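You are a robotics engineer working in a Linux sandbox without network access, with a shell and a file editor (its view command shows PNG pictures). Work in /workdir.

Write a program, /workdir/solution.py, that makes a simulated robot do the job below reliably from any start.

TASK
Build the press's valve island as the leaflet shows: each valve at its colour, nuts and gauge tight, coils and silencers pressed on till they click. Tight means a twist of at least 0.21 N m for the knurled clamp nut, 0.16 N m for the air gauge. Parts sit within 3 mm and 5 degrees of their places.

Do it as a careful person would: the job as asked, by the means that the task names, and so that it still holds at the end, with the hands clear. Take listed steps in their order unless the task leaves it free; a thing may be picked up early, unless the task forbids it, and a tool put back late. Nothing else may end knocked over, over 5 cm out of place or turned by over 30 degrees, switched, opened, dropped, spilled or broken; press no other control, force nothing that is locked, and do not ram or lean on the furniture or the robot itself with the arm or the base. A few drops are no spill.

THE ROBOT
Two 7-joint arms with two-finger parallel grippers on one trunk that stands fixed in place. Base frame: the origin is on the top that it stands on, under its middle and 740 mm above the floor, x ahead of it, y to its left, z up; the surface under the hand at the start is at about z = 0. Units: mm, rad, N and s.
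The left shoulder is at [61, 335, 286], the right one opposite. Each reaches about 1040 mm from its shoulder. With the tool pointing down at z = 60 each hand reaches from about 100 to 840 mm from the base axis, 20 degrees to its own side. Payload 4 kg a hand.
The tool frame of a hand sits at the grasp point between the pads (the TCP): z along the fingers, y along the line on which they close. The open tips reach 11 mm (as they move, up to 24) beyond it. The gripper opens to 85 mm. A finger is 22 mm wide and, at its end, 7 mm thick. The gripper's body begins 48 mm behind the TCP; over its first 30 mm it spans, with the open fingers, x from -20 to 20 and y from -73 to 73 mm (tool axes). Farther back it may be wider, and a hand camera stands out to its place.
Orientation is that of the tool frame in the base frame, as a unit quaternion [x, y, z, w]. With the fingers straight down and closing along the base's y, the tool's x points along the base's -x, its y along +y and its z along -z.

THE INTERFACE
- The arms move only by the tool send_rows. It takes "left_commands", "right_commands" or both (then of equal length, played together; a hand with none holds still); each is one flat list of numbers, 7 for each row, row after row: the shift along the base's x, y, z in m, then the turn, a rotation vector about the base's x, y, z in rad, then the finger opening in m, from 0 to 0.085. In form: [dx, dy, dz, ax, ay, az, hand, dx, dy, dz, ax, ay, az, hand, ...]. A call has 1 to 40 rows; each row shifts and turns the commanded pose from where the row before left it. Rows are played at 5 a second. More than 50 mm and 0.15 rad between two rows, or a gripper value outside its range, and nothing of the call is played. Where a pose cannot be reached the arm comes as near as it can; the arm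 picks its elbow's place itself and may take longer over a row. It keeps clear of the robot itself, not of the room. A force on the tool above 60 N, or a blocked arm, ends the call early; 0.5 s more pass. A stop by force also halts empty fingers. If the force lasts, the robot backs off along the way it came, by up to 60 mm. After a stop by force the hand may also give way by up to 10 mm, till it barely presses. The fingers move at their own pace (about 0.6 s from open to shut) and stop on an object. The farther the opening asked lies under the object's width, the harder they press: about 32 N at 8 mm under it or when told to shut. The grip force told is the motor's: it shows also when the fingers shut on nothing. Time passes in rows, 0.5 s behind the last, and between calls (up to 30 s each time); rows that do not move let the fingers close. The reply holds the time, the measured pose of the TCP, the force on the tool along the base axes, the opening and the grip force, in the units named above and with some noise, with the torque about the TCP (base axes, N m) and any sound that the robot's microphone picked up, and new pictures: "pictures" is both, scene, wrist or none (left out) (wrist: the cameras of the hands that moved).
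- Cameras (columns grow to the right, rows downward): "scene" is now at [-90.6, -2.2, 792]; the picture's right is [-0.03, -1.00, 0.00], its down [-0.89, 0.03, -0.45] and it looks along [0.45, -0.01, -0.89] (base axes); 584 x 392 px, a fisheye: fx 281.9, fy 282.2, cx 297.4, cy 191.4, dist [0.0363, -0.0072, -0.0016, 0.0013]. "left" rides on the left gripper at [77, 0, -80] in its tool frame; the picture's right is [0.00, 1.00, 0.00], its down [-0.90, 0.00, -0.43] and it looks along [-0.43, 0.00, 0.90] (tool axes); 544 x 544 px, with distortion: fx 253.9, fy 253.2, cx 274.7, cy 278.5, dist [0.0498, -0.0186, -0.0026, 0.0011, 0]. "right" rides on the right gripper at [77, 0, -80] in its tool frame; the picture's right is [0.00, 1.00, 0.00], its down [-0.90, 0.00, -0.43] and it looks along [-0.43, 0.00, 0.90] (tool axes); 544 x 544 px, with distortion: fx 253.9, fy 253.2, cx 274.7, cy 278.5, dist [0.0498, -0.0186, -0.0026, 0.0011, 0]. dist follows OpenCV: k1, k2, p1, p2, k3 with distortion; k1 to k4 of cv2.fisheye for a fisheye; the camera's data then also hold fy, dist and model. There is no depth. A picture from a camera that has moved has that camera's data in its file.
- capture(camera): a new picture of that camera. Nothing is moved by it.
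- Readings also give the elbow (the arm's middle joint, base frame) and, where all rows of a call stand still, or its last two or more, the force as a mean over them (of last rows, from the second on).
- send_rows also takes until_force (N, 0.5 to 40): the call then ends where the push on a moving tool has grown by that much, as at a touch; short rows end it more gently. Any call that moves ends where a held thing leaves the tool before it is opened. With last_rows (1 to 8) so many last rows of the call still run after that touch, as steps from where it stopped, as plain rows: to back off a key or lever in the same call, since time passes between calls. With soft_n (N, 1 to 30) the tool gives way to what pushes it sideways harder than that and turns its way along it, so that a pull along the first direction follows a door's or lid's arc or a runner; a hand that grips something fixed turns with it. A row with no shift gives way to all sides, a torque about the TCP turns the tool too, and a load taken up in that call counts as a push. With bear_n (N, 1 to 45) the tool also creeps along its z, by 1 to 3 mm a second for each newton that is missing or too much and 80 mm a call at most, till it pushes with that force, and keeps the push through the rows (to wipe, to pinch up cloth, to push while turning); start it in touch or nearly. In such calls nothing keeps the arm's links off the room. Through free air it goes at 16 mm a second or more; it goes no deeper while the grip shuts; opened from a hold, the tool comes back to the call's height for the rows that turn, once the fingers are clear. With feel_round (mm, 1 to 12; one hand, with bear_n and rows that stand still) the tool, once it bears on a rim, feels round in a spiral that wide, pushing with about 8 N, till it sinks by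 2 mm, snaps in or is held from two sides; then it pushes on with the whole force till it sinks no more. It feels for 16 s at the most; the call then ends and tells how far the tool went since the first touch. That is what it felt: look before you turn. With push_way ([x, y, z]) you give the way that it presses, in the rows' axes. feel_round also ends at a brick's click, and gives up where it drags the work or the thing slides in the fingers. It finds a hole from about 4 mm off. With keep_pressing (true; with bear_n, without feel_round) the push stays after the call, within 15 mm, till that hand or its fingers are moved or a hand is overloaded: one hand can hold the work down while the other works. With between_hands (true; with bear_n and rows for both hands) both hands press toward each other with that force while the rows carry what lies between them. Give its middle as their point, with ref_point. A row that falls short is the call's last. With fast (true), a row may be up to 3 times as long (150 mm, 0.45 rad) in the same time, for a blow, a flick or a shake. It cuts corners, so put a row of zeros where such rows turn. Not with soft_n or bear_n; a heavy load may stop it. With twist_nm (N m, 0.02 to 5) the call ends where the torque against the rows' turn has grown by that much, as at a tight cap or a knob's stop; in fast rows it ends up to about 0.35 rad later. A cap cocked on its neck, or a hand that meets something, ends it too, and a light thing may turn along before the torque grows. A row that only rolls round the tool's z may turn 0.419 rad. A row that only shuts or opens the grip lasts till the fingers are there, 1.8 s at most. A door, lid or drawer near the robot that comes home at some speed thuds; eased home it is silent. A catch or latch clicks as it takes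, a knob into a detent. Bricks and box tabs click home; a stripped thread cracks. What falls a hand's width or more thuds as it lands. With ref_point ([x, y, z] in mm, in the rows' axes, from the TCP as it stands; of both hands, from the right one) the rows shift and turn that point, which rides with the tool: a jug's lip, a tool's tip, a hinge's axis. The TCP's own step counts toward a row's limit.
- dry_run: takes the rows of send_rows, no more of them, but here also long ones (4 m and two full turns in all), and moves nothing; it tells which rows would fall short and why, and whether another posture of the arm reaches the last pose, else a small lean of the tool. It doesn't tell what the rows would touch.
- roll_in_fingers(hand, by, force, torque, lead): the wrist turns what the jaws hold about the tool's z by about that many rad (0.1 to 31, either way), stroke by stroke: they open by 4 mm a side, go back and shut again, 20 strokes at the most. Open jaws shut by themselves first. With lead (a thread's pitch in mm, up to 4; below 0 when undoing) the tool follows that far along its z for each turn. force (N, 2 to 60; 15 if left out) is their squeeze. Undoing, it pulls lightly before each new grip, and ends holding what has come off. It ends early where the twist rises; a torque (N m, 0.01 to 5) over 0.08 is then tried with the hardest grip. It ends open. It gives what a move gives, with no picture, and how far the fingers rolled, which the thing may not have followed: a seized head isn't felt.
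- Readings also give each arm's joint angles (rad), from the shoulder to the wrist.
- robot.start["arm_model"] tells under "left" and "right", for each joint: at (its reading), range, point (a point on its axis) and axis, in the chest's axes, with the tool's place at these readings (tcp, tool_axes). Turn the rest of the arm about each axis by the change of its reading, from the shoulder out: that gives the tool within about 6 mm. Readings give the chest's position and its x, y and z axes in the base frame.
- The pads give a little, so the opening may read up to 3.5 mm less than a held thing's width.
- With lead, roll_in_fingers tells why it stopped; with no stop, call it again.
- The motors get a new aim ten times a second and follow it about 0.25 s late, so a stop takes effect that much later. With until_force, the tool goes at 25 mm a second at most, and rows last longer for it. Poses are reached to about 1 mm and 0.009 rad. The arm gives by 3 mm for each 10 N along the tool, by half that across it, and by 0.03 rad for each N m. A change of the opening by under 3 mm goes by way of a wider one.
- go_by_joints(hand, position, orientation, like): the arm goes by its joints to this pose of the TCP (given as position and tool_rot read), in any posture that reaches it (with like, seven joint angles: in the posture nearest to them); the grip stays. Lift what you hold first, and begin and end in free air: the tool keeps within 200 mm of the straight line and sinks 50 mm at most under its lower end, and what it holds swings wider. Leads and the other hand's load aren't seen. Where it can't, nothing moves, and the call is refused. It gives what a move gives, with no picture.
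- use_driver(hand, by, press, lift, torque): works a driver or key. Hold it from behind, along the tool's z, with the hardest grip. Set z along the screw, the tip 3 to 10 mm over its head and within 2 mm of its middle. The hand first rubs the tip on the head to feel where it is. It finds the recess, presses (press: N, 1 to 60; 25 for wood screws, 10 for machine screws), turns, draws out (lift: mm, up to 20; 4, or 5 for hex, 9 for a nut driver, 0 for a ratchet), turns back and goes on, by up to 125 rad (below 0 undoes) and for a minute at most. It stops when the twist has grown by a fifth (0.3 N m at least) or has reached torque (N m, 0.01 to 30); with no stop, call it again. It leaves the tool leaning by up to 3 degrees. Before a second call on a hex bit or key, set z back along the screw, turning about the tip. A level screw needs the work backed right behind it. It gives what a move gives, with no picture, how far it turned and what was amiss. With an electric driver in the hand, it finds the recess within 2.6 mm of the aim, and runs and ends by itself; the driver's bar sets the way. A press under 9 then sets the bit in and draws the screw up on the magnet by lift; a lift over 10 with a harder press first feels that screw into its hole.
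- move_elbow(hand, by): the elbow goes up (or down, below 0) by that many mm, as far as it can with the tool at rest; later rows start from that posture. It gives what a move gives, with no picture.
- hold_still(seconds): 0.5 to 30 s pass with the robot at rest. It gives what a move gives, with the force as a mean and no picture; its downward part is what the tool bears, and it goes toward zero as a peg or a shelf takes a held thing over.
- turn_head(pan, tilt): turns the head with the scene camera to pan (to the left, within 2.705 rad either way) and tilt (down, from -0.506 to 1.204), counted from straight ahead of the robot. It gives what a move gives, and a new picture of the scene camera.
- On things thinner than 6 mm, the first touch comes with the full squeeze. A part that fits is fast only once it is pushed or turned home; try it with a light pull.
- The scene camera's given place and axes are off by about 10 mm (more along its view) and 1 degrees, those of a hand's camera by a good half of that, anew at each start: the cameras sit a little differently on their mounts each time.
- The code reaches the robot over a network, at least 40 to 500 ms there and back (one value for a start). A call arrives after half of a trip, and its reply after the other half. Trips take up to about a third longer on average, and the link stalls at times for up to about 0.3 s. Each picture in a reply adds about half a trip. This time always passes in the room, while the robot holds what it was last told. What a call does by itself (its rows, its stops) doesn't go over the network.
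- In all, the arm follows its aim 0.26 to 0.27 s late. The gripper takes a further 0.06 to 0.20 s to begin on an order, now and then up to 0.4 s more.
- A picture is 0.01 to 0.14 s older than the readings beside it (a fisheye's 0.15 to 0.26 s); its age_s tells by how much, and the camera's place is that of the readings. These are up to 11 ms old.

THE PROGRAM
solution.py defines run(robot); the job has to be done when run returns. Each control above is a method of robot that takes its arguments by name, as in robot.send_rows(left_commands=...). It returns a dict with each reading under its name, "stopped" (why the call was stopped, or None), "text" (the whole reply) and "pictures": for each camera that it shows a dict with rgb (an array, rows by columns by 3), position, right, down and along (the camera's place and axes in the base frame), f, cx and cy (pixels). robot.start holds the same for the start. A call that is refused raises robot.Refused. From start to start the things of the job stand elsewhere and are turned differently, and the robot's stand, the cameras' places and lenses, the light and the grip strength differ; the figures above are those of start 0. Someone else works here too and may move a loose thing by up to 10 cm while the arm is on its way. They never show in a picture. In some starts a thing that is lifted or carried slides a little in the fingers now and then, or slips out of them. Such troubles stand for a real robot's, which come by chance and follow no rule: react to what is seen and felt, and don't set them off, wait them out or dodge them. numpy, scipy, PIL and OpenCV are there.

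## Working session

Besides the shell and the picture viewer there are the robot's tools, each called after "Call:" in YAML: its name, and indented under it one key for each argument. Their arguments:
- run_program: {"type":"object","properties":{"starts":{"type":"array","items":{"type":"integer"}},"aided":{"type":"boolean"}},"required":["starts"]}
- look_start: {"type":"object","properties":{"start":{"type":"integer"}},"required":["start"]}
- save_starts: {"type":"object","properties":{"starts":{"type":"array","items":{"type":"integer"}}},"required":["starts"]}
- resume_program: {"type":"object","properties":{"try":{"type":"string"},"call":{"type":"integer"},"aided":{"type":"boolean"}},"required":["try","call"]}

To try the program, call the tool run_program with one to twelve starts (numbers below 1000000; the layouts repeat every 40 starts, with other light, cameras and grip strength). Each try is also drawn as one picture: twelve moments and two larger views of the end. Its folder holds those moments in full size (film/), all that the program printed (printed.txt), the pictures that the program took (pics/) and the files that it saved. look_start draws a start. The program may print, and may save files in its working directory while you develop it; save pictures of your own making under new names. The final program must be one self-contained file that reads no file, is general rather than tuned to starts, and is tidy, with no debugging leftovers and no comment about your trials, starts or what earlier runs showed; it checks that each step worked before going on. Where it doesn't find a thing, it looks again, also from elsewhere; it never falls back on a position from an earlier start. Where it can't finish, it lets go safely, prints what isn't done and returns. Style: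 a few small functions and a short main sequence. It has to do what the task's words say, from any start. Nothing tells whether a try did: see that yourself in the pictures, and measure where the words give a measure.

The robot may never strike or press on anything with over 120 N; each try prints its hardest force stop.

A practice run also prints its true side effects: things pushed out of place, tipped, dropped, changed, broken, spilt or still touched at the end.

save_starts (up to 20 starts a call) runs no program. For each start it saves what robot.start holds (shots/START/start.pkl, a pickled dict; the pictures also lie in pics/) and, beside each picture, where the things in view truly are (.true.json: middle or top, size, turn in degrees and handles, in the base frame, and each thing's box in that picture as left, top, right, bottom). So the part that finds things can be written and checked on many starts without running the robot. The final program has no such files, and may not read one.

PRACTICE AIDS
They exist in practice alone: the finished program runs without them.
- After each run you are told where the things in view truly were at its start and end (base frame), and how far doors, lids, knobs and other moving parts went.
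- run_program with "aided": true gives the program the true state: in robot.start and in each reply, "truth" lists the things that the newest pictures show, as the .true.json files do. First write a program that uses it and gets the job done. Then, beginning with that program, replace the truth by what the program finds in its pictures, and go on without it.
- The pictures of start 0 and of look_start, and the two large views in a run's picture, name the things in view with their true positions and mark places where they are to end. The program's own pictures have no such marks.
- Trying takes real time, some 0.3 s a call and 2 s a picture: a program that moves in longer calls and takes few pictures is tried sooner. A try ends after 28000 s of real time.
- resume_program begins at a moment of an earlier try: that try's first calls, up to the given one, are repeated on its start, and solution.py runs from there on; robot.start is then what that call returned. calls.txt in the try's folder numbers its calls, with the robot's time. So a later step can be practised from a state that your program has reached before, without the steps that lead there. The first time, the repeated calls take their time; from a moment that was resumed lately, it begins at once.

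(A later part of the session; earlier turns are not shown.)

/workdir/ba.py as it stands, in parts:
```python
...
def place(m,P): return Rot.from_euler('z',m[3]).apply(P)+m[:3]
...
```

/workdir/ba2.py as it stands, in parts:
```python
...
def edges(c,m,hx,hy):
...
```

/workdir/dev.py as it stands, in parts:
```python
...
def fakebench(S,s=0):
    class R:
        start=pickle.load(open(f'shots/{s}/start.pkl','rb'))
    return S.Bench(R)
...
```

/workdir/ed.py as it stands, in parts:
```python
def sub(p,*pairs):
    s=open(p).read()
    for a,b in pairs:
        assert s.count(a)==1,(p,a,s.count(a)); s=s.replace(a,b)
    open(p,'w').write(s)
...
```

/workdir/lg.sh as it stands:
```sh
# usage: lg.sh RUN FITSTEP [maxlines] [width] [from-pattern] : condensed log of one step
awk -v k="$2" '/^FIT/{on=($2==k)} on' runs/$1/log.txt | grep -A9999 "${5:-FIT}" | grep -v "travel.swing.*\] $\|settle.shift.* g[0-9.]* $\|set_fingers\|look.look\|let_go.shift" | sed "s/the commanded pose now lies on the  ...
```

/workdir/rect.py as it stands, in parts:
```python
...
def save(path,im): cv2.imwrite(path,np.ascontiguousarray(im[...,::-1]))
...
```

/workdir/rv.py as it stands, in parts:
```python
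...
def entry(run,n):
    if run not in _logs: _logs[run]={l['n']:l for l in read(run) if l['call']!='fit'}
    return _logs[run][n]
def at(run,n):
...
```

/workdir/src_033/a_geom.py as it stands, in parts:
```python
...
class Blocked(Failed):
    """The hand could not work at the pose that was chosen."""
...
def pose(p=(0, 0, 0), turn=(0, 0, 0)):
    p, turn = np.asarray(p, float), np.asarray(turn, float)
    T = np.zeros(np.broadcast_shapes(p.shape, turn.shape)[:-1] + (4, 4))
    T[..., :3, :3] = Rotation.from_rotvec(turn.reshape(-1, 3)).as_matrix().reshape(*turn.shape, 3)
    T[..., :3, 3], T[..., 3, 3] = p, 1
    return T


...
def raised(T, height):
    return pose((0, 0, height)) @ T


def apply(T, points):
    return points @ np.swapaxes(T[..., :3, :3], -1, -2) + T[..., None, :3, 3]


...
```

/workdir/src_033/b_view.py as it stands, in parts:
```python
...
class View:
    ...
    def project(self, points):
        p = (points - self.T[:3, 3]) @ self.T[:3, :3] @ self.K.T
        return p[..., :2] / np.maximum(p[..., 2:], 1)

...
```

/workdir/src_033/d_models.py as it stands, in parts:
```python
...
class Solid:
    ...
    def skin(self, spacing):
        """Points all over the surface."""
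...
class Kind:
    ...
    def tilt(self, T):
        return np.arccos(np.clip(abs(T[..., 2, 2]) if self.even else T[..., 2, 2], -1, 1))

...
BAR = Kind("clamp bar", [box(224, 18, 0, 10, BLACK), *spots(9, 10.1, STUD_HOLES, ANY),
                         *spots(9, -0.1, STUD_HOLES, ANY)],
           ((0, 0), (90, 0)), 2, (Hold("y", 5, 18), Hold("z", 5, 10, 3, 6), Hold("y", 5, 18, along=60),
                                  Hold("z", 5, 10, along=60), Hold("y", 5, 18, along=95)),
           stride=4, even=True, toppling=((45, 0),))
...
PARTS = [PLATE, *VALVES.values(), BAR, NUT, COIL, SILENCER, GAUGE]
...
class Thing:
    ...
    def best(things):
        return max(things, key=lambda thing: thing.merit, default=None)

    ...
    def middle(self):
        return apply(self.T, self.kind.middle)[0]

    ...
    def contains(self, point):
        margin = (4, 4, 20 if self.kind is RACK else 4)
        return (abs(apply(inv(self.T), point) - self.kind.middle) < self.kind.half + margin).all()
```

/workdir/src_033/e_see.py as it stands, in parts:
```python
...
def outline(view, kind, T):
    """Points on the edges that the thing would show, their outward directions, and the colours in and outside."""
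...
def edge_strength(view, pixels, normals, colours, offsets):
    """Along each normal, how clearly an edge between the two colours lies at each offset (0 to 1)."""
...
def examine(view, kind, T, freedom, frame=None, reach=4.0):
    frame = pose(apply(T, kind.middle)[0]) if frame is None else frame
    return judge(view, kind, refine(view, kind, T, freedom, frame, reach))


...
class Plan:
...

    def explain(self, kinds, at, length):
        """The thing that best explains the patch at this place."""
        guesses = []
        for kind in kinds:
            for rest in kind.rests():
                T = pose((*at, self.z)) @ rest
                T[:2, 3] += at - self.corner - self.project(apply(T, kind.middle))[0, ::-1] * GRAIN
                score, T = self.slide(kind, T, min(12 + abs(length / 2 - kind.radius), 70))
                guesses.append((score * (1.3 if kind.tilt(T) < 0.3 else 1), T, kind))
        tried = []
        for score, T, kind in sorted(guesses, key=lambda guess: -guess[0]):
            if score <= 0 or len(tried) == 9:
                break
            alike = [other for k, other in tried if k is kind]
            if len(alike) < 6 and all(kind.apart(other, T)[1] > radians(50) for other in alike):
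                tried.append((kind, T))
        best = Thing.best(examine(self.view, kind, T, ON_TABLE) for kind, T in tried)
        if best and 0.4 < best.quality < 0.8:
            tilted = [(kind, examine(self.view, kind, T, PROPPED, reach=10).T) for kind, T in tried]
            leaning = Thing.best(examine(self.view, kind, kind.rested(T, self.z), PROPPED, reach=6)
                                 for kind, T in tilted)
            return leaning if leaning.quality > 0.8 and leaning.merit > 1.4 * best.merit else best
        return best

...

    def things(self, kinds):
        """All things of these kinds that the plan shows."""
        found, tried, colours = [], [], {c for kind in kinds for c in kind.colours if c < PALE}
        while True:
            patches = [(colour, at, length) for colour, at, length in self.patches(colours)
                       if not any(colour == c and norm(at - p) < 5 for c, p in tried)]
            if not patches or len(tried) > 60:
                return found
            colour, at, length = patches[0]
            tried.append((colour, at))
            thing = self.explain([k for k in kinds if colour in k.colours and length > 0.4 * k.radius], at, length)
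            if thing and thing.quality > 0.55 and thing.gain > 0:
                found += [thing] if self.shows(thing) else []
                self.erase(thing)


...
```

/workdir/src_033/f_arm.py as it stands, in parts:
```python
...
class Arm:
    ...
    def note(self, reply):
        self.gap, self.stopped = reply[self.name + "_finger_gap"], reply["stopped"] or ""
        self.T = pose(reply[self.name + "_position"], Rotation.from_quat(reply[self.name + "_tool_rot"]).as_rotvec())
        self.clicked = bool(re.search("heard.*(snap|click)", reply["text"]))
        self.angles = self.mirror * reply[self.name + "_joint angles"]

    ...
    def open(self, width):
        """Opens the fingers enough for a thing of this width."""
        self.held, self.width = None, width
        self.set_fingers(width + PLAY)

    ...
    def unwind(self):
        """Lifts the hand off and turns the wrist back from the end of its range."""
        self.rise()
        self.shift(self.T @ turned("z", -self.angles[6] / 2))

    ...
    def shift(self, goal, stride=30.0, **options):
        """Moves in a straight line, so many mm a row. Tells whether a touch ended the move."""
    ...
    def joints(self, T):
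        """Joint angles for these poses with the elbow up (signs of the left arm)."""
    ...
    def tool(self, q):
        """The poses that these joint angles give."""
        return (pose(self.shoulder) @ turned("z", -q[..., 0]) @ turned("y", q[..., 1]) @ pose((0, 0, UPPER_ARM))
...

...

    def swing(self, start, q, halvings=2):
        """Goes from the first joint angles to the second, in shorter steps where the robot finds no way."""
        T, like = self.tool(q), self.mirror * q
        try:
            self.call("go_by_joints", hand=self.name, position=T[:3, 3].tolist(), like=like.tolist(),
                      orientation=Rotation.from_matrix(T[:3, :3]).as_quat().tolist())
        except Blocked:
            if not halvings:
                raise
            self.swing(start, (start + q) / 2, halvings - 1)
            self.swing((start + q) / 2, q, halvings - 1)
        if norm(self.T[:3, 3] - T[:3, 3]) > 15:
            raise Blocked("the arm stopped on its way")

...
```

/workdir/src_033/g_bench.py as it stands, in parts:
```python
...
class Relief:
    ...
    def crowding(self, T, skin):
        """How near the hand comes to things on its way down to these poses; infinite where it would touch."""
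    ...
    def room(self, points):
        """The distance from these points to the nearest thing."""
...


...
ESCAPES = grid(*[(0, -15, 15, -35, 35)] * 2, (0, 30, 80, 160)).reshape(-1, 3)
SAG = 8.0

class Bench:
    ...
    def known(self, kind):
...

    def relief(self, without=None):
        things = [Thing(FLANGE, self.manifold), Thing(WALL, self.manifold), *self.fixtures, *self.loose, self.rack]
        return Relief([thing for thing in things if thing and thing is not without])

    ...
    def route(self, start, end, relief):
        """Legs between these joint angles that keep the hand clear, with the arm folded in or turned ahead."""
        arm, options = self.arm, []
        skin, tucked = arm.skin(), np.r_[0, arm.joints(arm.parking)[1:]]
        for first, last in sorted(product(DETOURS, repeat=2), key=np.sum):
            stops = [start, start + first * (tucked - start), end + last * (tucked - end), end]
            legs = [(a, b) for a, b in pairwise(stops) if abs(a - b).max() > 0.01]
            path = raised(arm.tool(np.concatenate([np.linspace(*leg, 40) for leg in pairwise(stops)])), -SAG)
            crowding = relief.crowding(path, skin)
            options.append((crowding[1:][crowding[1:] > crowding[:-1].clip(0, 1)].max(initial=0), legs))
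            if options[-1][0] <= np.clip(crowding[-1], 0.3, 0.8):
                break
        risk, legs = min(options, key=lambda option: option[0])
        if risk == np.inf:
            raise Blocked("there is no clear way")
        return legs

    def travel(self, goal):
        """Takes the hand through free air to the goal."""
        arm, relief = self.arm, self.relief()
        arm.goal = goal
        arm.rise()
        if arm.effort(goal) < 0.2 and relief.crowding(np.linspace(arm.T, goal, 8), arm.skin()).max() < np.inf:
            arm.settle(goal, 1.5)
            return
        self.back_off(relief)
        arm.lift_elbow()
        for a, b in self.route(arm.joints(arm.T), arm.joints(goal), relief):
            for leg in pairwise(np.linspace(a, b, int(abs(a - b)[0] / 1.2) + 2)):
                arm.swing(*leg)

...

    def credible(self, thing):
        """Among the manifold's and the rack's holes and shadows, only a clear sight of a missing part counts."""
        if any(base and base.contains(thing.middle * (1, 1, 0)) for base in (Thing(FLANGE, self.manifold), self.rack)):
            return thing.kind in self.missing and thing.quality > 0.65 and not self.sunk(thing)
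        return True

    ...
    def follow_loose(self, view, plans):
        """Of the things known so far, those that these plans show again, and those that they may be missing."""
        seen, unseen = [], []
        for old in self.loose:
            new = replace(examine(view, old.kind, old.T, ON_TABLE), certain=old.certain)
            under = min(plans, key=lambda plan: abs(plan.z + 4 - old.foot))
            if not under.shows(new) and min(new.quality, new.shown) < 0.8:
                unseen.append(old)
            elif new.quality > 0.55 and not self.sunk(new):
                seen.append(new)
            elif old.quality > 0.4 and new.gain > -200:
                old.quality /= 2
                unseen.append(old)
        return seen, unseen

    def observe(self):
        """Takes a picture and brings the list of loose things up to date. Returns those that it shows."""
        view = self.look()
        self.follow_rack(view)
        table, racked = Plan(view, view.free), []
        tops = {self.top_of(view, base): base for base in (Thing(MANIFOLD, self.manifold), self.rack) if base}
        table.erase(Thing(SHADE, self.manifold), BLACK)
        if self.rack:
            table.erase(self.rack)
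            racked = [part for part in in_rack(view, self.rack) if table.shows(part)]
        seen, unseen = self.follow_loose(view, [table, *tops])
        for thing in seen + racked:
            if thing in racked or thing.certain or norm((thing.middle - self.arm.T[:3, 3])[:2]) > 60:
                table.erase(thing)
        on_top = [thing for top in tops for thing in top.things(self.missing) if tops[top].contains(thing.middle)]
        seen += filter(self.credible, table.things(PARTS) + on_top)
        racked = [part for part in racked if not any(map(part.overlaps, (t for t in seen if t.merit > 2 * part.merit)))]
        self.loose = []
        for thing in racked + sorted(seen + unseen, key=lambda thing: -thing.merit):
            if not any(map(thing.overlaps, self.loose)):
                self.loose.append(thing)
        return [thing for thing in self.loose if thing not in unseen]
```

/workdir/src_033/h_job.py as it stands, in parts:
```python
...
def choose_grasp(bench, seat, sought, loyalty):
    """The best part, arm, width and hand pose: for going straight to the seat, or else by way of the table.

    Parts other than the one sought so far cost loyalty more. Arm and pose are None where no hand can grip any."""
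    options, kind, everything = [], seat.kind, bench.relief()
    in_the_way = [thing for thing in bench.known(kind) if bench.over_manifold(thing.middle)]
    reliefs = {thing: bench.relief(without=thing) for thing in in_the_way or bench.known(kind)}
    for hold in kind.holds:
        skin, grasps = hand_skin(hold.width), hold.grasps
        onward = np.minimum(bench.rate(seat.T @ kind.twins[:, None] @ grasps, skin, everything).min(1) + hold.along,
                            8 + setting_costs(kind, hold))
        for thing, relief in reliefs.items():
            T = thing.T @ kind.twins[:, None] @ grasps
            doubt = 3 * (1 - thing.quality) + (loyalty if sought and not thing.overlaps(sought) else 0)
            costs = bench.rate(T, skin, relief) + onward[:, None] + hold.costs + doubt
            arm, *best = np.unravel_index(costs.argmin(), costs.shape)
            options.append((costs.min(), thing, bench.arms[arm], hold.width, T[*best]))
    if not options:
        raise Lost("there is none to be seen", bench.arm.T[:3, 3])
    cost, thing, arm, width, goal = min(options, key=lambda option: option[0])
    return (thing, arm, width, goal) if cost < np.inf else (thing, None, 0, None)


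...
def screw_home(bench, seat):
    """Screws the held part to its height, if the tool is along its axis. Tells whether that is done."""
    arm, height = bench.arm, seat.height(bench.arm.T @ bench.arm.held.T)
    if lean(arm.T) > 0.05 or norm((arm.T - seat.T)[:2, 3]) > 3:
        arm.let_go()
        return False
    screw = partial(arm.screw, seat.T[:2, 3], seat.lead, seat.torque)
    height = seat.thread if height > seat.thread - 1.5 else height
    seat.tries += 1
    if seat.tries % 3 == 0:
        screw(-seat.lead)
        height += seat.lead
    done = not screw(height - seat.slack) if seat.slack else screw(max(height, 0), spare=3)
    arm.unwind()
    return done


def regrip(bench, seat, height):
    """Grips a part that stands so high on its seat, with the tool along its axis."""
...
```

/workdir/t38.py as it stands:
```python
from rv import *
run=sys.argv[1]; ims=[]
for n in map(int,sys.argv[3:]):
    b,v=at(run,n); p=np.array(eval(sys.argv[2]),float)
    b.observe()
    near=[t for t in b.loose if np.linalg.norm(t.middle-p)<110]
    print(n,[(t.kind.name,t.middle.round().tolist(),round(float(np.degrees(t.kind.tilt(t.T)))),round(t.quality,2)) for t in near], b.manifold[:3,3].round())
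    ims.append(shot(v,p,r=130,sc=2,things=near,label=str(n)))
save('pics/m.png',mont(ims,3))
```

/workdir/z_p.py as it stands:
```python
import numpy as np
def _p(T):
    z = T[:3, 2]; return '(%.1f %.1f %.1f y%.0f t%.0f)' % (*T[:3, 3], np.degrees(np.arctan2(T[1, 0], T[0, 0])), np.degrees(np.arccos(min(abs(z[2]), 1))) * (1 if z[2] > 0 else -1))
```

```bash
cd /workdir; sh lg.sh 033_start140 12 70 250 | grep -v "^ seen\|^ plan\|lift_elbow\|rise.shift\|unwind" | sed 's/screw_home.screw n0//' | head -32; cat > t69.py <<'E'
from rv import *
from z_p import _p
np.set_printoptions(precision=2)
run='033_start144'
b,v=at(run,[n for n in range(60,70) if entry(run,n)['state']][-1]); a=b.arm
for n in (63,64,65,66,67,68,71,72,73):
    l=entry(run,n); a.note(l['r']); print(n,l['call'],_p(a.T),a.angles,a.joints(a.T))
kw=entry(run,73)['kw']; print(kw['position'],np.array(kw['like'])*a.mirror)
a.note(entry(run,72)['r'])
for T in a.tool(np.linspace(a.joints(a.T),np.array(kw['like'])*a.mirror,9)): print(_p(T))
E
python3 t69.py; python3 t38.py 033_start163 "(544,341,5)" $(grep PIC runs/033_start163/log.txt | awk '{n=substr($1,2)+0; if(n>216&&n<236)print n}' | head -3)
```

```text
FIT 12 clamp nut call 295 t 1186
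   #299 1223s r  by=10.0  (261.4 250.3 109.9 y37 t-0) F[0, 0, 0] g42.4 q[1.2, 0.9, -0.1, 1.1, 0.1, 1.2, -0.6] it turns too hard, or the strokes slip, at about 0.18 N m['fingers rolled: 2.653', 'strokes: 4']
 onseat [0, 0, 0.6]
TROUBLE Failed it does not sit right
   #307 1284s r  by=10.0  (261.3 249.9 110.7 y28 t-1) F[0, 0, 0] g41.5 q[1.2, 0.9, -0.1, 1.1, 0.1, 1.2, -0.8] ['fingers rolled: 10.001', 'strokes: 5']
   #308 1354s r  by=9.497931525298965  (261.6 250.2 108.1 y23 t-1) F[0, 0, 0] g41.5 q[1.2, 0.9, -0.1, 1.1, 0.0, 1.1, -0.8] ['fingers rolled: 9.495', 'strokes: 8']
 onseat [0, 0, -0.0]
TROUBLE Failed it does not sit right
   #317 1402s r  by=-6.283185307179586 force=15 torqu=0.8999999999999999 lead=-1.25 (261.9 251.0 113.3 y-135 t-0) F[0, 0, -1] g41.6 q[0.9, 1.0, -0.8, 1.1, 0.7, 1.3, 2.3] ['fingers rolled: -6.283', 'strokes: 5']
   #320 1445s r  by=10.0  (261.5 250.1 110.7 y13 t-1) F[-1, 0, 0] g41.6 q[1.3, 0.9, 0.2, 1.1, -0.2, 1.2, -0.9] ['fingers rolled: 10.001', 'strokes: 4']
   #321 1514s r  by=10.0  (261.3 249.9 111.5 y7 t-1) F[0, 0, 0] g41.6 q[1.3, 0.9, 0.1, 1.1, -0.1, 1.2, -1.1] ['fingers rolled: 9.512', 'strokes: 7']
 onseat [0, 0, -0.5]
TROUBLE Failed it does not sit right
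   #331 1605s r  by=10.0  (260.2 250.0 110.3 y12 t-1) F[0, -1, 1] g41.3 q[1.2, 0.9, 0.0, 1.1, -0.0, 1.1, -1.0] ['fingers rolled: 10.001', 'strokes: 9']
   #333 1655s r  by=6.482002623990125  (261.5 250.1 111.4 y-179 t-0) F[0, 0, 0] g41.3 q[1.0, 1.0, -0.7, 1.1, 0.6, 1.2, 1.6] ['fingers rolled: 6.475', 'strokes: 6']
 onseat [0, 0, 0.2]
TROUBLE Failed it does not sit right
   #343 1711s r  by=10.0  (260.9 249.8 110.9 y-77 t-0) F[0, 0, 0] g41.6 q[1.4, 0.9, 0.5, 1.1, -0.4, 1.2, -2.3] ['fingers rolled: 10.001', 'strokes: 4']
   #344 1769s r  by=5.078644737231008  (261.1 249.8 108.0 y113 t-0) F[1, 0, 0] g41.6 q[1.1, 0.9, -0.4, 1.1, 0.3, 1.2, 0.6] ['fingers rolled: 5.079', 'strokes: 7']
 onseat [0, 0, 0.2]
TROUBLE Failed it does not sit right
   #353 1810s r  by=-6.283185307179586 force=15 torqu=0.8999999999999999 lead=-1.25 (261.1 250.3 113.5 y105 t-0) F[0, 0, 0] g42.5 q[1.1, 0.9, -0.3, 1.1, 0.3, 1.2, 0.4] it turns too hard, or the strokes slip, at about 0.43 N m['fing
   #354 1871s r  by=10.0  (260.9 249.9 112.0 y73 t-0) F[0, 0, 0] g41.4 q[1.1, 0.9, -0.2, 1.1, 0.2, 1.2, -0.1] ['fingers rolled: 10.001', 'strokes: 7']
   #355 1900s r  by=10.0  (261.0 249.9 111.2 y41 t-0) F[-1, 0, 1] g41.4 q[1.2, 0.9, -0.1, 1.1, 0.1, 1.2, -0.6]  torque asked for['fingers rolled: 3.718', 'strokes: 4']
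 onseat [0, 0, 0.1]
FIT 12 coil call 359 t 1904
 exam (146.0 -25.7 0.0 y0 t0) q0.87 moved [0.2, 0.1, 0.0]
 held (289.5 210.3 124.9 y0 t0) q0.88 in hand [0.2, 0.0, 13.8]
   #373 1937s r push_home.shift n19 until=4 (289.1 210.2 104.8 y0 t-0) F[0, -1, 3] g22.1 
   #374 1940s r insert.push_home n3 bear_=18 feel_=3 (289.4 210.0 97.1 y-0 t-0) F[0, 1, 1] g22.1 ['the right : [0.3, -0.2, -7.7]', 'heard: snap']
 onseat [0, 0, -0.8]
63 go_by_joints (153.2 -278.5 150.5 y38 t-15) [ 1.3   0.78  0.01  1.23 -0.28  1.05 -1.82] [ 1.3   0.79  0.    1.23 -0.28  1.05 -1.83]
64 send_rows (153.2 -278.6 150.5 y38 t-15) [ 1.3   0.79  0.01  1.23 -0.28  1.05 -1.82] [ 1.3   0.79  0.    1.23 -0.28  1.05 -1.83]
65 send_rows (153.2 -278.6 150.5 y38 t-15) [ 1.3   0.79  0.01  1.23 -0.28  1.05 -1.82] [ 1.3   0.79  0.    1.23 -0.28  1.05 -1.83]
66 go_by_joints (145.6 -265.0 158.2 y-45 t-33) [ 1.44  0.54 -0.02  1.84  0.3   0.19 -0.86] [ 1.45  0.54  0.    1.84  0.26  0.19 -0.83]
67 send_rows (145.9 -264.6 37.3 y-45 t-33) [ 1.56  0.79  0.16  1.92  0.25 -0.15 -0.88] [ 1.46  0.8   0.    1.92 -0.36 -0.16 -0.22]
68 send_rows (146.1 -264.5 37.4 y-45 t-33) [ 1.56  0.79  0.16  1.92  0.25 -0.15 -0.88] [ 1.46  0.79  0.    1.92 -0.36 -0.16 -0.22]
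71 send_rows (143.2 -264.2 162.4 y-45 t-33) [ 1.47  0.53  0.01  1.85  0.26  0.19 -0.83] [ 1.46  0.53  0.    1.85  0.3   0.19 -0.87]
72 send_rows (159.0 -250.1 163.8 y-46 t-33) [ 1.4   0.51 -0.02  1.89  0.26  0.17 -0.79] [ 1.42  0.51  0.    1.89  0.19  0.16 -0.72]
73 go_by_joints (200.6 -17.8 124.1 y-40 t-39) [ 0.57  0.78 -0.4   1.67 -0.24  1.2  -0.2 ] [ 0.82  0.73  0.    1.68 -0.47  1.28  0.03]
[243.83830423206393, 249.8991713111826, 167.13843536376947] [ 0.33  0.78  0.    1.79 -0.06  1.62 -0.03]
(159.0 -250.1 163.8 y-46 t-33)
(230.2 -183.2 123.7 y-43 t-22)
(279.4 -105.2 94.8 y-40 t-11)
(306.5 -23.9 77.9 y-35 t-4)
(313.5 53.7 73.5 y-30 t-14)
(304.8 122.1 81.2 y-25 t-25)
(286.2 177.9 100.3 y-20 t-37)
(263.8 220.0 129.5 y-16 t-48)
(243.8 249.9 167.1 y-15 t-60)
220 [('clamp bar', [545.0, 343.0, 10.0], 14, np.float64(0.88))] [275.   0.   0.]
223 [('clamp bar', [545.0, 341.0, 5.0], 0, np.float64(0.87))] [275.   0.   0.]
230 [('clamp bar', [545.0, 350.0, 10.0], 14, np.float64(0.71))] [275.   0.   0.]
```

View /workdir/pics/m.png

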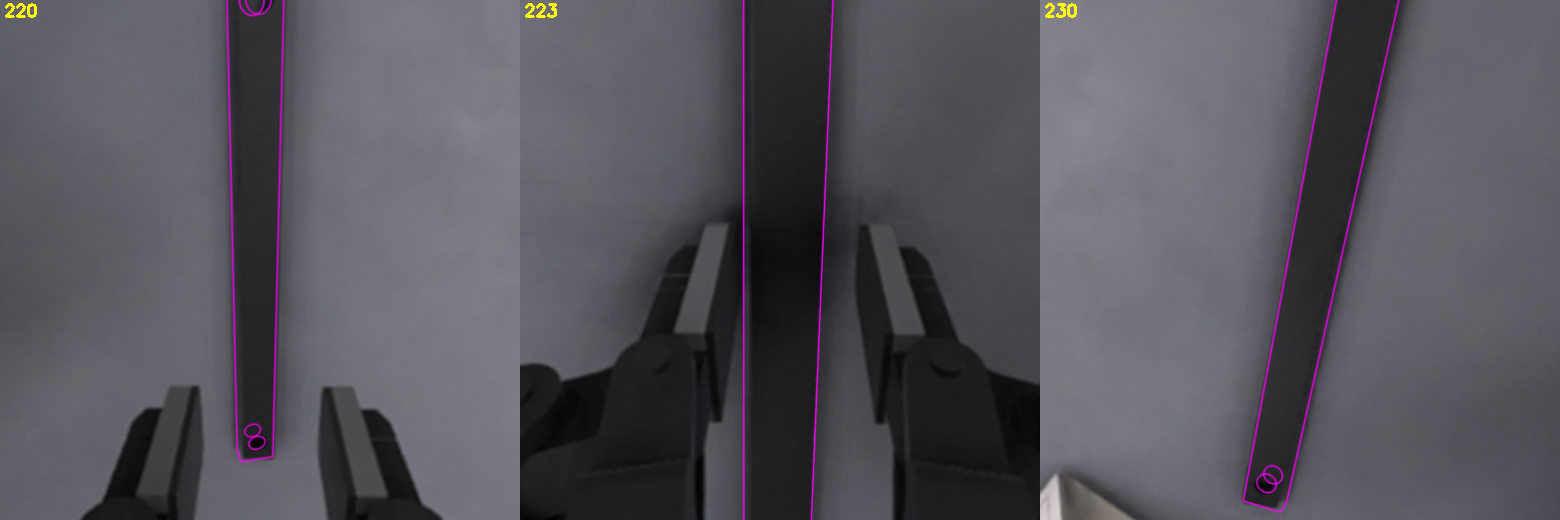

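```bash
cd /workdir; sed -n 100,160p src/d_models.py; sed -n 190,250p src/d_models.py; python3 - <<'E'
from rv import *
import glob,re
b=fakebench(S); out=[]
for f in glob.glob('runs/033_*/log.txt'):
    q={}
    for l in open(f):
        m=re.match(r' +#(\d+) \d+s (.) (\S+) .*q(\[[^]]*\])',l)
        h=re.match(r' +#(\d+) \d+s (.) (\S+)',l)
        if m:
            a=b.arms[m[2]=='r']; now=np.array(eval(m[4]))*a.mirror
            if 'swing' in m[3] and m[2] in q and abs(q[m[2]][2])<.3:
                z=a.tool(np.linspace(q[m[2]],now,12))[:,2,3]; out.append(min(z[0],z[-1])-z.min())
            q[m[2]]=now
out=np.array(out); print(len(out),[(t,int((out>t).sum())) for t in (10,20,30,40,50,70)])
E
```

```text
@dataclass(eq=False)
class Kind:
    """A sort of thing. Its frame: z up from its foot.

    tilts: how it can rest (degrees about x and y); toppling: tilts from which it falls onto its foot; folds: how
    often it looks the same in a full turn; even: it is the same upside down."""
    name: str
    solids: list
    tilts: tuple = ((0, 0),)
    folds: int = 1
    holds: tuple = ()
    stride: float = 15
    even: bool = False
    toppling: tuple = ()

    def __post_init__(self):
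        self.corners = np.concatenate([s.corners for s in self.solids])
        self.colours = np.array([ANY] + [s.colour for s in self.solids])
        self.middle = (self.corners.min(0) + self.corners.max(0)) / 2
        self.half = self.corners.max(0) - self.middle
        self.radius = norm(self.corners - self.middle, axis=1).max()
        self.ways = np.array([self.rested(pose(turn=radians((*tilt, 0))) @ pose(-self.middle))
                              for tilt in self.tilts + self.toppling])
        self.twins = turned("z", np.arange(self.folds) * 2 * pi / self.folds)
        self.flip = pose(self.middle) @ turned("x", pi) @ pose(-self.middle)
        if self.even:
            self.twins = np.r_[self.twins, self.twins @ self.flip]

    def twin(self, T, like):
        """Of the poses that leave the thing as it is at T, the one that is turned most like the other."""
        return max(T @ self.twins, key=lambda twin: np.sum(twin[:3, :3] * like[:3, :3]))

    def apart(self, a, b):
        """Distance and angle between two poses of the thing."""
        b = self.twin(b, a)
        angle = norm(step(a, b)[3:]) if self.folds < 24 else np.arccos(np.clip(a[:3, 2] @ b[:3, 2], -1, 1))
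        return norm(apply(a - b, self.middle)), angle

    def tilt(self, T):
        return np.arccos(np.clip(abs(T[..., 2, 2]) if self.even else T[..., 2, 2], -1, 1))

    def rested(self, T, z=0.0):
        return raised(T, z - apply(T, self.corners)[:, 2].min())

    def rests(self):
        """The ways it can rest on the table, with its middle over the origin."""
        for way in self.ways[:len(self.tilts)]:
            span = 360 if abs(way[2, 2]) < 0.99 and not self.even else 360 / self.folds
            yield from turned("z", radians(np.arange(0, span, self.stride))) @ way


def valve(name, colour):
    solids = [box(21.2, 55.2, 0, 11), box(21.2, 55.2, 11, 28, colour), rod(8.4, 28, 47.6, GREY, (0, 14))]
    tilts = ((0, 0), (0, 90), (0, -90), (90, 0), (-90, 0), (158, 0))
    return Kind(name + " valve", solids, tilts, 1, (Hold("y", 19, 56), Hold("x", 19, 22)))


def round_part(name, solids, *holds, tilts=(0, 90, 180)):
    return Kind(name, solids, tuple((0, tilt) for tilt in tilts), 24, holds)


                       *(rod(96, z, z + 50, at=(60, y)) for y in (-330, 330) for z in range(0, 700, 50))])
STATIONS, STUDS = (60, 20, -20, -60), ((-14, 100), (-14, -100))
GAUGE_PORT, FITTINGS = (0, 154.7), ((25, -157.7), (-25, -157.7))
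FLANGE, SHADE = Kind("flange", [box(112, 420, 0, 6)]), Kind("the manifold's shade", [box(104, 374, 0, 0)])
MANIFOLD = Kind("manifold", [
    box(89, 358, 0, TOP, WHITE), box(14, 134, 10, 26, at=(52, 0)), rod(18, TOP, 44, at=GAUGE_PORT),
    *(rod(7, TOP, 96, at=at) for at in STUDS), *(rod(14, TOP, 50, at=at) for at in FITTINGS),
    *(rod(4, TOP, 55, at=at) for at in product((-20, 20), STATIONS))])


@dataclass(eq=False)
class Thing:
    kind: Kind
    T: np.ndarray
    quality: float = 1.0
    gain: float = 0.0
    shown: float = 1.0
    certain: bool = False

    @staticmethod
    def best(things):
        return max(things, key=lambda thing: thing.merit, default=None)

    @property
    def merit(self):
        return self.gain * self.quality * (1.1 if self.kind.tilt(self.T) < 0.3 else 1)

    @property
    def middle(self):
        return apply(self.T, self.kind.middle)[0]

    @property
    def foot(self):
        return apply(self.T, self.kind.corners)[:, 2].min()

    def overlaps(self, other):
        return self.contains(other.middle) or other.contains(self.middle)

    def contains(self, point):
        margin = (4, 4, 20 if self.kind is RACK else 4)
        return (abs(apply(inv(self.T), point) - self.kind.middle) < self.kind.half + margin).all()
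1215 [(10, 10), (20, 6), (30, 4), (40, 4), (50, 4), (70, 2)]
```

```bash
cd /workdir; python3 - <<'E'
from ed import sub
sub('src/d_models.py',
('''    def overlaps(self, other):''','''    @property
    def propped(self):
        """Whether it could lie like this only by leaning on something."""
        return ((self.kind.ways[:, None] @ self.kind.twins)[..., 2, :3] @ self.T[2, :3]).max() < 0.99

    def overlaps(self, other):'''))
sub('src/g_bench.py',
('''            if thing in racked or thing.certain or norm((thing.middle - self.arm.T[:3, 3])[:2]) > 60:
''','''            aside = norm((thing.middle - self.arm.T[:3, 3])[:2]) > 60
            if thing in racked or thing.certain or (aside and not thing.propped):
'''),
('key=lambda thing: -thing.merit):','key=lambda t: -t.merit / (1.4 if t.propped else 1)):'),
('''            options.append((crowding[1:][crowding[1:] > crowding[:-1].clip(0, 1)].max(initial=0), legs))
''','''            dips = any(arm.dip(*leg) > DIP for leg in legs)
            options.append((crowding[1:][crowding[1:] > crowding[:-1].clip(0, 1)].max(initial=0) + dips, legs))
'''),
('SAG = 8.0','SAG, DIP = 8.0, 35.0'),
('int(abs(a - b)[0] / 1.2) + 2)','int(max(abs(a - b)[0] / 1.2, arm.dip(a, b) / DIP)) + 2)'),
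('''        if risk == np.inf:
            raise''','''        if risk == np.inf:
            arm.shift(raised(arm.T, 40))
            raise'''))
sub('src/f_arm.py',
('''    def swing(self''','''    def dip(self, start, q):
        """How far the hand sinks under its lower end on the way from the first joint angles to the second."""
        heights = self.tool(np.linspace(start, q, 12))[:, 2, 3]
        return min(heights[0], heights[-1]) - heights.min()

    def swing(self'''))
sub('src/h_job.py',
('''    arm.unwind()
    return done
''','''    arm.unwind()
    if not done:
        raise Blocked("it does not screw home")
    return True
'''))
E
sh build.sh; awk 'length>120' src/[a-s]_*.py; python3 t38.py 033_start163 "(550,345,5)" $(grep PIC runs/033_start163/log.txt | awk '{n=substr($1,2)+0; if(n>216&&n<320)print n}') | cut -c1-100 & python3 t71.py 0 120; wait
```

```text
220 [('clamp bar', [545.0, 343.0, 10.0], 14, np.float64(0.88))] [275.   0.   0.]
223 [('clamp bar', [545.0, 341.0, 5.0], 0, np.float64(0.87))] [275.   0.   0.]
230 [('clamp bar', [545.0, 350.0, 10.0], 14, np.float64(0.71))] [275.   0.   0.]
235 [('clamp bar', [545.0, 350.0, 10.0], 14, np.float64(0.71))] [275.   0.   0.]
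242 [('clamp bar', [552.0, 346.0, 5.0], 0, np.float64(0.68))] [275.   0.   0.]
247 [('clamp bar', [550.0, 351.0, 10.0], 14, np.float64(0.79))] [275.   0.   0.]
254 [('clamp bar', [556.0, 349.0, 5.0], 0, np.float64(0.68))] [275.   0.   0.]
259 [('clamp bar', [556.0, 348.0, 5.0], 0, np.float64(0.89))] [275.   0.   0.]
265 [('clamp bar', [554.0, 354.0, 10.0], 14, np.float64(0.77))] [275.   0.   0.]
268 [('clamp bar', [557.0, 359.0, 14.0], 23, np.float64(0.9))] [275.   0.   0.]
273 [('clamp bar', [557.0, 359.0, 14.0], 23, np.float64(0.45))] [275.   0.   0.]
277 [('clamp bar', [557.0, 359.0, 14.0], 23, np.float64(0.88))] [275.   0.   0.]
282 [('clamp bar', [557.0, 359.0, 14.0], 23, np.float64(0.44))] [275.   0.   0.]
286 [('clamp bar', [565.0, 349.0, 18.0], 15, np.float64(0.9))] [275.   0.   0.]
288 [('clamp bar', [560.0, 351.0, 5.0], 0, np.float64(0.6)), ('clamp bar', [564.0, 348.0, 18.0], 15,
290 [('clamp bar', [560.0, 352.0, 5.0], 0, np.float64(0.58)), ('clamp bar', [564.0, 348.0, 18.0], 15
291 [('clamp bar', [560.0, 352.0, 5.0], 0, np.float64(0.57)), ('clamp bar', [564.0, 348.0, 18.0], 15
293 [('clamp bar', [560.0, 352.0, 5.0], 0, np.float64(0.65)), ('clamp bar', [563.0, 349.0, 18.0], 15
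298 [('clamp bar', [561.0, 351.0, 5.0], 0, np.float64(0.67)), ('clamp bar', [563.0, 349.0, 18.0], 15
304 [('clamp bar', [560.0, 351.0, 5.0], 0, np.float64(0.72)), ('clamp bar', [561.0, 353.0, 18.0], 15
307 [('clamp bar', [561.0, 353.0, 18.0], 15, np.float64(0.74)), ('clamp bar', [560.0, 352.0, 5.0], 0
313 [('clamp bar', [560.0, 351.0, 5.0], 0, np.float64(0.72)), ('clamp bar', [561.0, 353.0, 18.0], 15
316 [('clamp bar', [560.0, 356.0, 11.0], 29, np.float64(0.91))] [275.   0.   0.]
STUCK there is no clear way throttle plate [ 734. -369.    6.] ('right', '(723.5 -362.4 23.9 y-33 t-60)') []
Counter({'ok': 58, 'backed': 9, 'nograsp': 3, 'STUCK there is no clear way': 1})
```

```bash
cd /workdir; python3 - <<'E'
from ed import sub
sub('src/e_see.py',
('''    def explain(self, kinds, at, length):
        """The thing that best explains the patch at this place."""''','''    def explain(self, kinds, at, length, can_lean):
        """The thing that best explains the patch at this place."""'''),
('''            return leaning if leaning.quality > 0.8 and leaning.merit > 1.4 * best.merit else best
''','''            if leaning.quality > 0.8 and leaning.merit > 1.4 * best.merit and can_lean(leaning):
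                return leaning
'''),
('def things(self, kinds):','def things(self, kinds, can_lean=lambda thing: False):'),
('''            thing = self.explain([k for k in kinds if colour in k.colours and length > 0.4 * k.radius], at, length)
''','''            likely = [kind for kind in kinds if colour in kind.colours and length > 0.4 * kind.radius]
            thing = self.explain(likely, at, length, can_lean)
'''))
sub('src/g_bench.py',
('''    def relief(self, without=None):''','''    def relief(self, without=()):'''),
('if thing and thing is not without])','if thing and thing not in without])'),
('''    def credible(self''','''    def can_lean(self, thing):
        """Whether something else is near enough for the thing to lean on it."""
        itself = [old for old in self.known(thing.kind) if norm(old.middle - thing.middle) < thing.kind.radius / 2]
        points = np.concatenate([apply(thing.T, solid.skin(6)) for solid in thing.kind.solids])
        return self.relief(without=itself).room(points).min() < 2

    def credible(self'''),
('''        on_top = [thing for top in tops for thing in top.things(self.missing) if tops[top].contains(thing.middle)]
        seen += filter(self.credible, table.things(PARTS) + on_top)
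''','''        on_top = [t for top in tops for t in top.things(self.missing, self.can_lean) if tops[top].contains(t.middle)]
        seen += filter(self.credible, table.things(PARTS, self.can_lean) + on_top)
'''))
E
sed -i 's/relief(without=thing)/relief(without=[thing])/' src/h_job.py; grep -n "without" src/*.py | cut -c1-150
sh build.sh; awk 'length>120' src/[a-s]_*.py; cat > t72.py <<'E'
from rv import *
run=sys.argv[1]
for n in map(int,sys.argv[2:]):
    b,v=at(run,n); b.loose=[t for t in b.loose if t.kind is not S.BAR]; b.observe()
    print(n,[(t.middle.round().tolist(),round(float(np.degrees(t.kind.tilt(t.T)))),round(float(t.quality),2)) for t in b.known(S.BAR)],end='; ')
E
python3 t72.py 033_start163 $(grep PIC runs/033_start163/log.txt | awk '{n=substr($1,2)+0; if(n>216&&n<320||n>28&&n<42)print n}')
```

```text
src/e_see.py:41:    """The image without its dark spots up to this radius; dark strips stay."""
src/g_bench.py:75:    def relief(self, without=()):
src/g_bench.py:77:        return Relief([thing for thing in things if thing and thing not in without])
src/g_bench.py:179:        return self.relief(without=itself).room(points).min() < 2
src/h_job.py:127:    reliefs = {thing: bench.relief(without=[thing]) for thing in in_the_way or bench.known(kind)}
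src/h_job.py:146:    skin, others, ways = hand_skin(0), bench.relief(without=[thing]), YAWS[:, :3, 0]
29 []; 32 []; 34 [([544.0, 341.0, 5.0], 0, 0.95)]; 36 []; 38 [([545.0, 341.0, 5.0], 0, 0.97)]; 40 []; 220 [([546.0, 342.0, 5.0], 0, 0.6)]; 223 [([545.0, 341.0, 5.0], 0, 0.87)]; 230 []; 235 []; 242 [([552.0, 346.0, 5.0], 0, 0.68)]; 247 []; 254 [([556.0, 349.0, 5.0], 0, 0.68)]; 259 [([556.0, 348.0, 5.0], 0, 0.89)]; 265 [([562.0, 353.0, 5.0], 0, 0.63)]; 268 [([560.0, 352.0, 5.0], 0, 0.56)]; 273 []; 277 [([560.0, 351.0, 5.0], 0, 0.58)]; 282 []; 286 [([560.0, 351.0, 5.0], 0, 0.62)]; 288 [([560.0, 351.0, 5.0], 0, 0.6)]; 290 [([560.0, 352.0, 5.0], 0, 0.58)]; 291 [([560.0, 352.0, 5.0], 0, 0.57)]; 293 [([560.0, 352.0, 5.0], 0, 0.65)]; 298 [([561.0, 351.0, 5.0], 0, 0.67)]; 304 [([560.0, 351.0, 5.0], 0, 0.72)]; 307 [([560.0, 352.0, 5.0], 0, 0.57)]; 313 []; 316 [([560.0, 352.0, 5.0], 0, 0.56)]; 
```

```bash
cd /workdir; grep -n "^BAR" -A4 src/d_models.py; cat > t73.py <<'E'
from rv import *
ims=[]
for n,p,y in ((220,(545,341),123),(277,(560,351),125),(316,(560,352),125)):
    b,v=at('033_start163',n); t=S.examine(v,S.BAR,S.pose((*p,0),(0,0,np.radians(y))),S.ON_TABLE)
    P,N,C,sh=S.outline(v,S.BAR,t.T); px=v.project(S.apply(t.T,P)); E=S.edge_strength(v,px,N,C,np.arange(-2.5,2.6,.5)); e=np.minimum(E[:,3:8].max(1)/.35,1)
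    print(n,t.quality,e.mean(),sh)
    im=cv2.resize(np.uint8((v.rgb*1.8).clip(0,255)),None,fx=3,fy=3,interpolation=cv2.INTER_CUBIC)
    for q,k in zip(px[::2],e[::2]): cv2.circle(im,np.int32(q*3+1),1,(int(255*(1-k)),int(255*k),0),-1)
    c=px.mean(0)*3; ims.append(cv2.getRectSubPix(im,(500,800),(float(c[0]),float(c[1]))))
save('pics/m.png',mont(ims,3))
E
python3 t73.py; cat runs/03*/log.txt | grep "^ plan bar" | grep " t0)" | awk '{print substr($8,2,3)}' | sort | uniq -c
```

```text
168:BAR = Kind("clamp bar", [box(224, 18, 0, 10, BLACK), *spots(9, 10.1, STUD_HOLES, ANY),
169-                         *spots(9, -0.1, STUD_HOLES, ANY)],
170-           ((0, 0), (90, 0)), 2, (Hold("y", 5, 18), Hold("z", 5, 10, 3, 6), Hold("y", 5, 18, along=60),
171-                                  Hold("z", 5, 10, along=60), Hold("y", 5, 18, along=95)),
172-           stride=4, even=True, toppling=((45, 0),))
220 0.6020181775093079 0.6020182 1.0
277 0.5837711691856384 0.58377117 0.9462809917355371
316 0.5552417039871216 0.5552417 0.8724279835390947
```

View /workdir/pics/m.png

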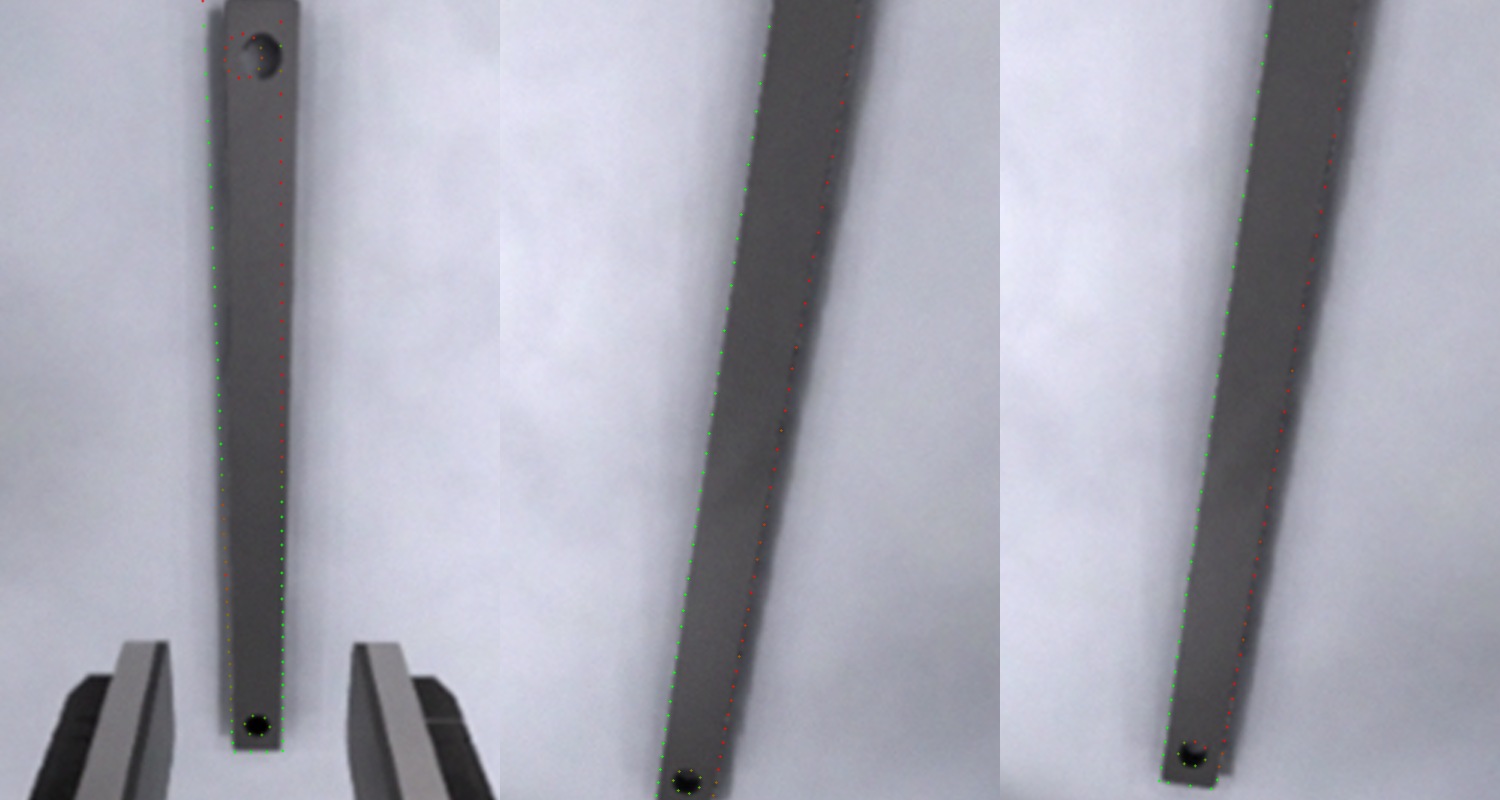

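```bash
cd /workdir; python3 - <<'E'
from ed import sub
sub('src/g_bench.py',
('''those that they may be missing."""
        seen, unseen''','''those that they may be missing.

        The black bar needs to show less clearly, as its own shadow can hide one of its long edges."""
        seen, unseen'''),
('elif new.quality > 0.55 and not','elif new.quality > (0.42 if old.kind is BAR else 0.55) and not'))
E
sh build.sh; cat > t72.py <<'E'
from rv import *
run=sys.argv[1]; bar=[]
for n in map(int,sys.argv[2:]):
    b,v=at(run,n); b.loose=[t for t in b.loose if t.kind is not S.BAR]+bar; s=b.observe(); bar=b.known(S.BAR)
    print(n,[(t.middle.round().tolist(),round(float(np.degrees(t.kind.tilt(t.T)))),round(float(t.quality),2),t in s) for t in bar],end='; ')
E
python3 t72.py 033_start163 $(grep PIC runs/033_start163/log.txt | awk '{n=substr($1,2)+0; if(n>216&&n<320||n>28&&n<42)print n}') & python3 t54.py 2 | tail -5; wait; sed -n '/^def screw_home/,/^def fetch/p;/^def fit/,/^def get_ready/p' src/h_job.py
```

```text
Counter({'ok': 288})
29 []; 32 []; 34 [([544.0, 341.0, 5.0], 0, 0.95, True)]; 36 [([544.0, 341.0, 5.0], 0, 0.97, True)]; 38 [([545.0, 341.0, 5.0], 0, 0.97, True)]; 40 [([545.0, 341.0, 5.0], 0, 0.97, False)]; 220 [([546.0, 342.0, 5.0], 0, 0.6, True)]; 223 [([545.0, 341.0, 5.0], 0, 0.87, True)]; 230 [([547.0, 343.0, 5.0], 0, 0.57, True)]; 235 [([547.0, 343.0, 5.0], 0, 0.57, False)]; 242 [([552.0, 346.0, 5.0], 0, 0.68, True)]; 247 [([552.0, 346.0, 5.0], 0, 0.68, False)]; 254 [([556.0, 349.0, 5.0], 0, 0.68, True)]; 259 [([556.0, 348.0, 5.0], 0, 0.89, True)]; 265 [([556.0, 348.0, 5.0], 0, 0.89, False)]; 268 [([560.0, 352.0, 5.0], 0, 0.56, True)]; 273 [([561.0, 351.0, 5.0], 0, 0.68, True)]; 277 [([560.0, 351.0, 5.0], 0, 0.58, True)]; 282 [([560.0, 351.0, 5.0], 0, 0.59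, True)]; 286 [([560.0, 351.0, 5.0], 0, 0.62, True)]; 288 [([560.0, 351.0, 5.0], 0, 0.6, True)]; 290 [([560.0, 352.0, 5.0], 0, 0.58, True)]; 291 [([560.0, 352.0, 5.0], 0, 0.57, True)]; 293 [([560.0, 352.0, 5.0], 0, 0.65, True)]; 298 [([561.0, 351.0, 5.0], 0, 0.67, True)]; 304 [([560.0, 351.0, 5.0], 0, 0.72, True)]; 307 [([560.0, 352.0, 5.0], 0, 0.57, True)]; 313 [([560.0, 352.0, 5.0], 0, 0.57, False)]; 316 [([560.0, 352.0, 5.0], 0, 0.56, True)]; def screw_home(bench, seat):
    """Screws the held part to its height, if the tool is along its axis. Tells whether that is done."""
    arm, height = bench.arm, seat.height(bench.arm.T @ bench.arm.held.T)
    if lean(arm.T) > 0.05 or norm((arm.T - seat.T)[:2, 3]) > 3:
        arm.let_go()
        return False
    screw = partial(arm.screw, seat.T[:2, 3], seat.lead, seat.torque)
    height = seat.thread if height > seat.thread - 1.5 else height
    seat.tries += 1
    if seat.tries % 3 == 0:
        screw(-seat.lead)
        height += seat.lead
    done = not screw(height - seat.slack) if seat.slack else screw(max(height, 0), spare=3)
    arm.unwind()
    if not done:
        raise Blocked("it does not screw home")
    return True


def regrip(bench, seat, height):
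    """Grips a part that stands so high on its seat, with the tool along its axis."""
    hold, T = seat.kind.holds[0], raised(seat.T, max(height, 0))
    skin, goals = hand_skin(hold.width), T @ seat.kind.twins[:, None] @ hold.grasps[hold.straight]
    costs = np.tile(hold.costs[hold.straight], len(goals))
    arm, goal = bench.easiest(goals.reshape(-1, 4, 4), skin, bench.relief(), bench.arms, costs)
    go_down(bench, arm, hold.width, goal, 0.7)
    arm.grip(Thing(seat.kind, inv(goal) @ T))


def find_on_seat(bench, seat, done):
    """Lets go and looks, from more sides if a part that felt right looks wrong. Returns its height, if it is there."""
    bench.arm.let_go()
    heights = []
    for side in (None, (-1, 0), (1, 0)):
        if side or lean(bench.arm.T) > 0.3 or norm((bench.arm.T - seat.T)[:2, 3]) > 20:
            bench.aim_camera(apply(seat.T, seat.kind.middle)[0], 150, (-0.45, 0), side)
        view = bench.look()
        seen = max((examine(view, seat.kind, raised(seat.T, z), ON_SEAT) for z in np.arange(0, seat.entry + 3, 4)),
                   key=lambda thing: thing.quality)
        if seen.quality > 0.5 and seat.bears(seen.T, seat.entry):
            heights.append(seat.height(seen.T))
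            if not done or seat.suits(np.mean(heights)):
                break
    return np.mean(heights) if heights else None


def fetch(bench, seat, wanted, thorough):
def fit(bench, seat, wanted):
    """Fetches a part and fixes it on its seat, trying again when something goes wrong."""
    bench.fitted = [thing for thing in bench.fitted if not np.array_equal(thing.T, seat.T)]
    height, bench.missing = 0 if seat.started else None, []
    for attempt in range(20):
        done = at_seat = False
        with bench.trying():
            if height is None:
                fetch(bench, seat, wanted, thorough=attempt % 7 == 6)
                at_seat = True
                insert(bench, seat)
            else:
                regrip(bench, seat, height)
                height, at_seat = None, True
                if not (seat.lead or push_home(bench, seat)):
                    raise Failed("it is stuck on its way down")
            done = not seat.lead or screw_home(bench, seat)
        if at_seat and (done or not bench.arm.held) and bench.over_manifold(bench.arm.T[:3, 3], 40):
            with bench.trying():
                height = find_on_seat(bench, seat, done)
                if done and seat.suits(height):
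                    bench.fitted.append(Thing(seat.kind, seat.T))
                    return
                raise Failed("it does not sit right")
    raise Failed(f"the {seat.kind.name}: {bench.trouble}")


def get_ready(bench):
```

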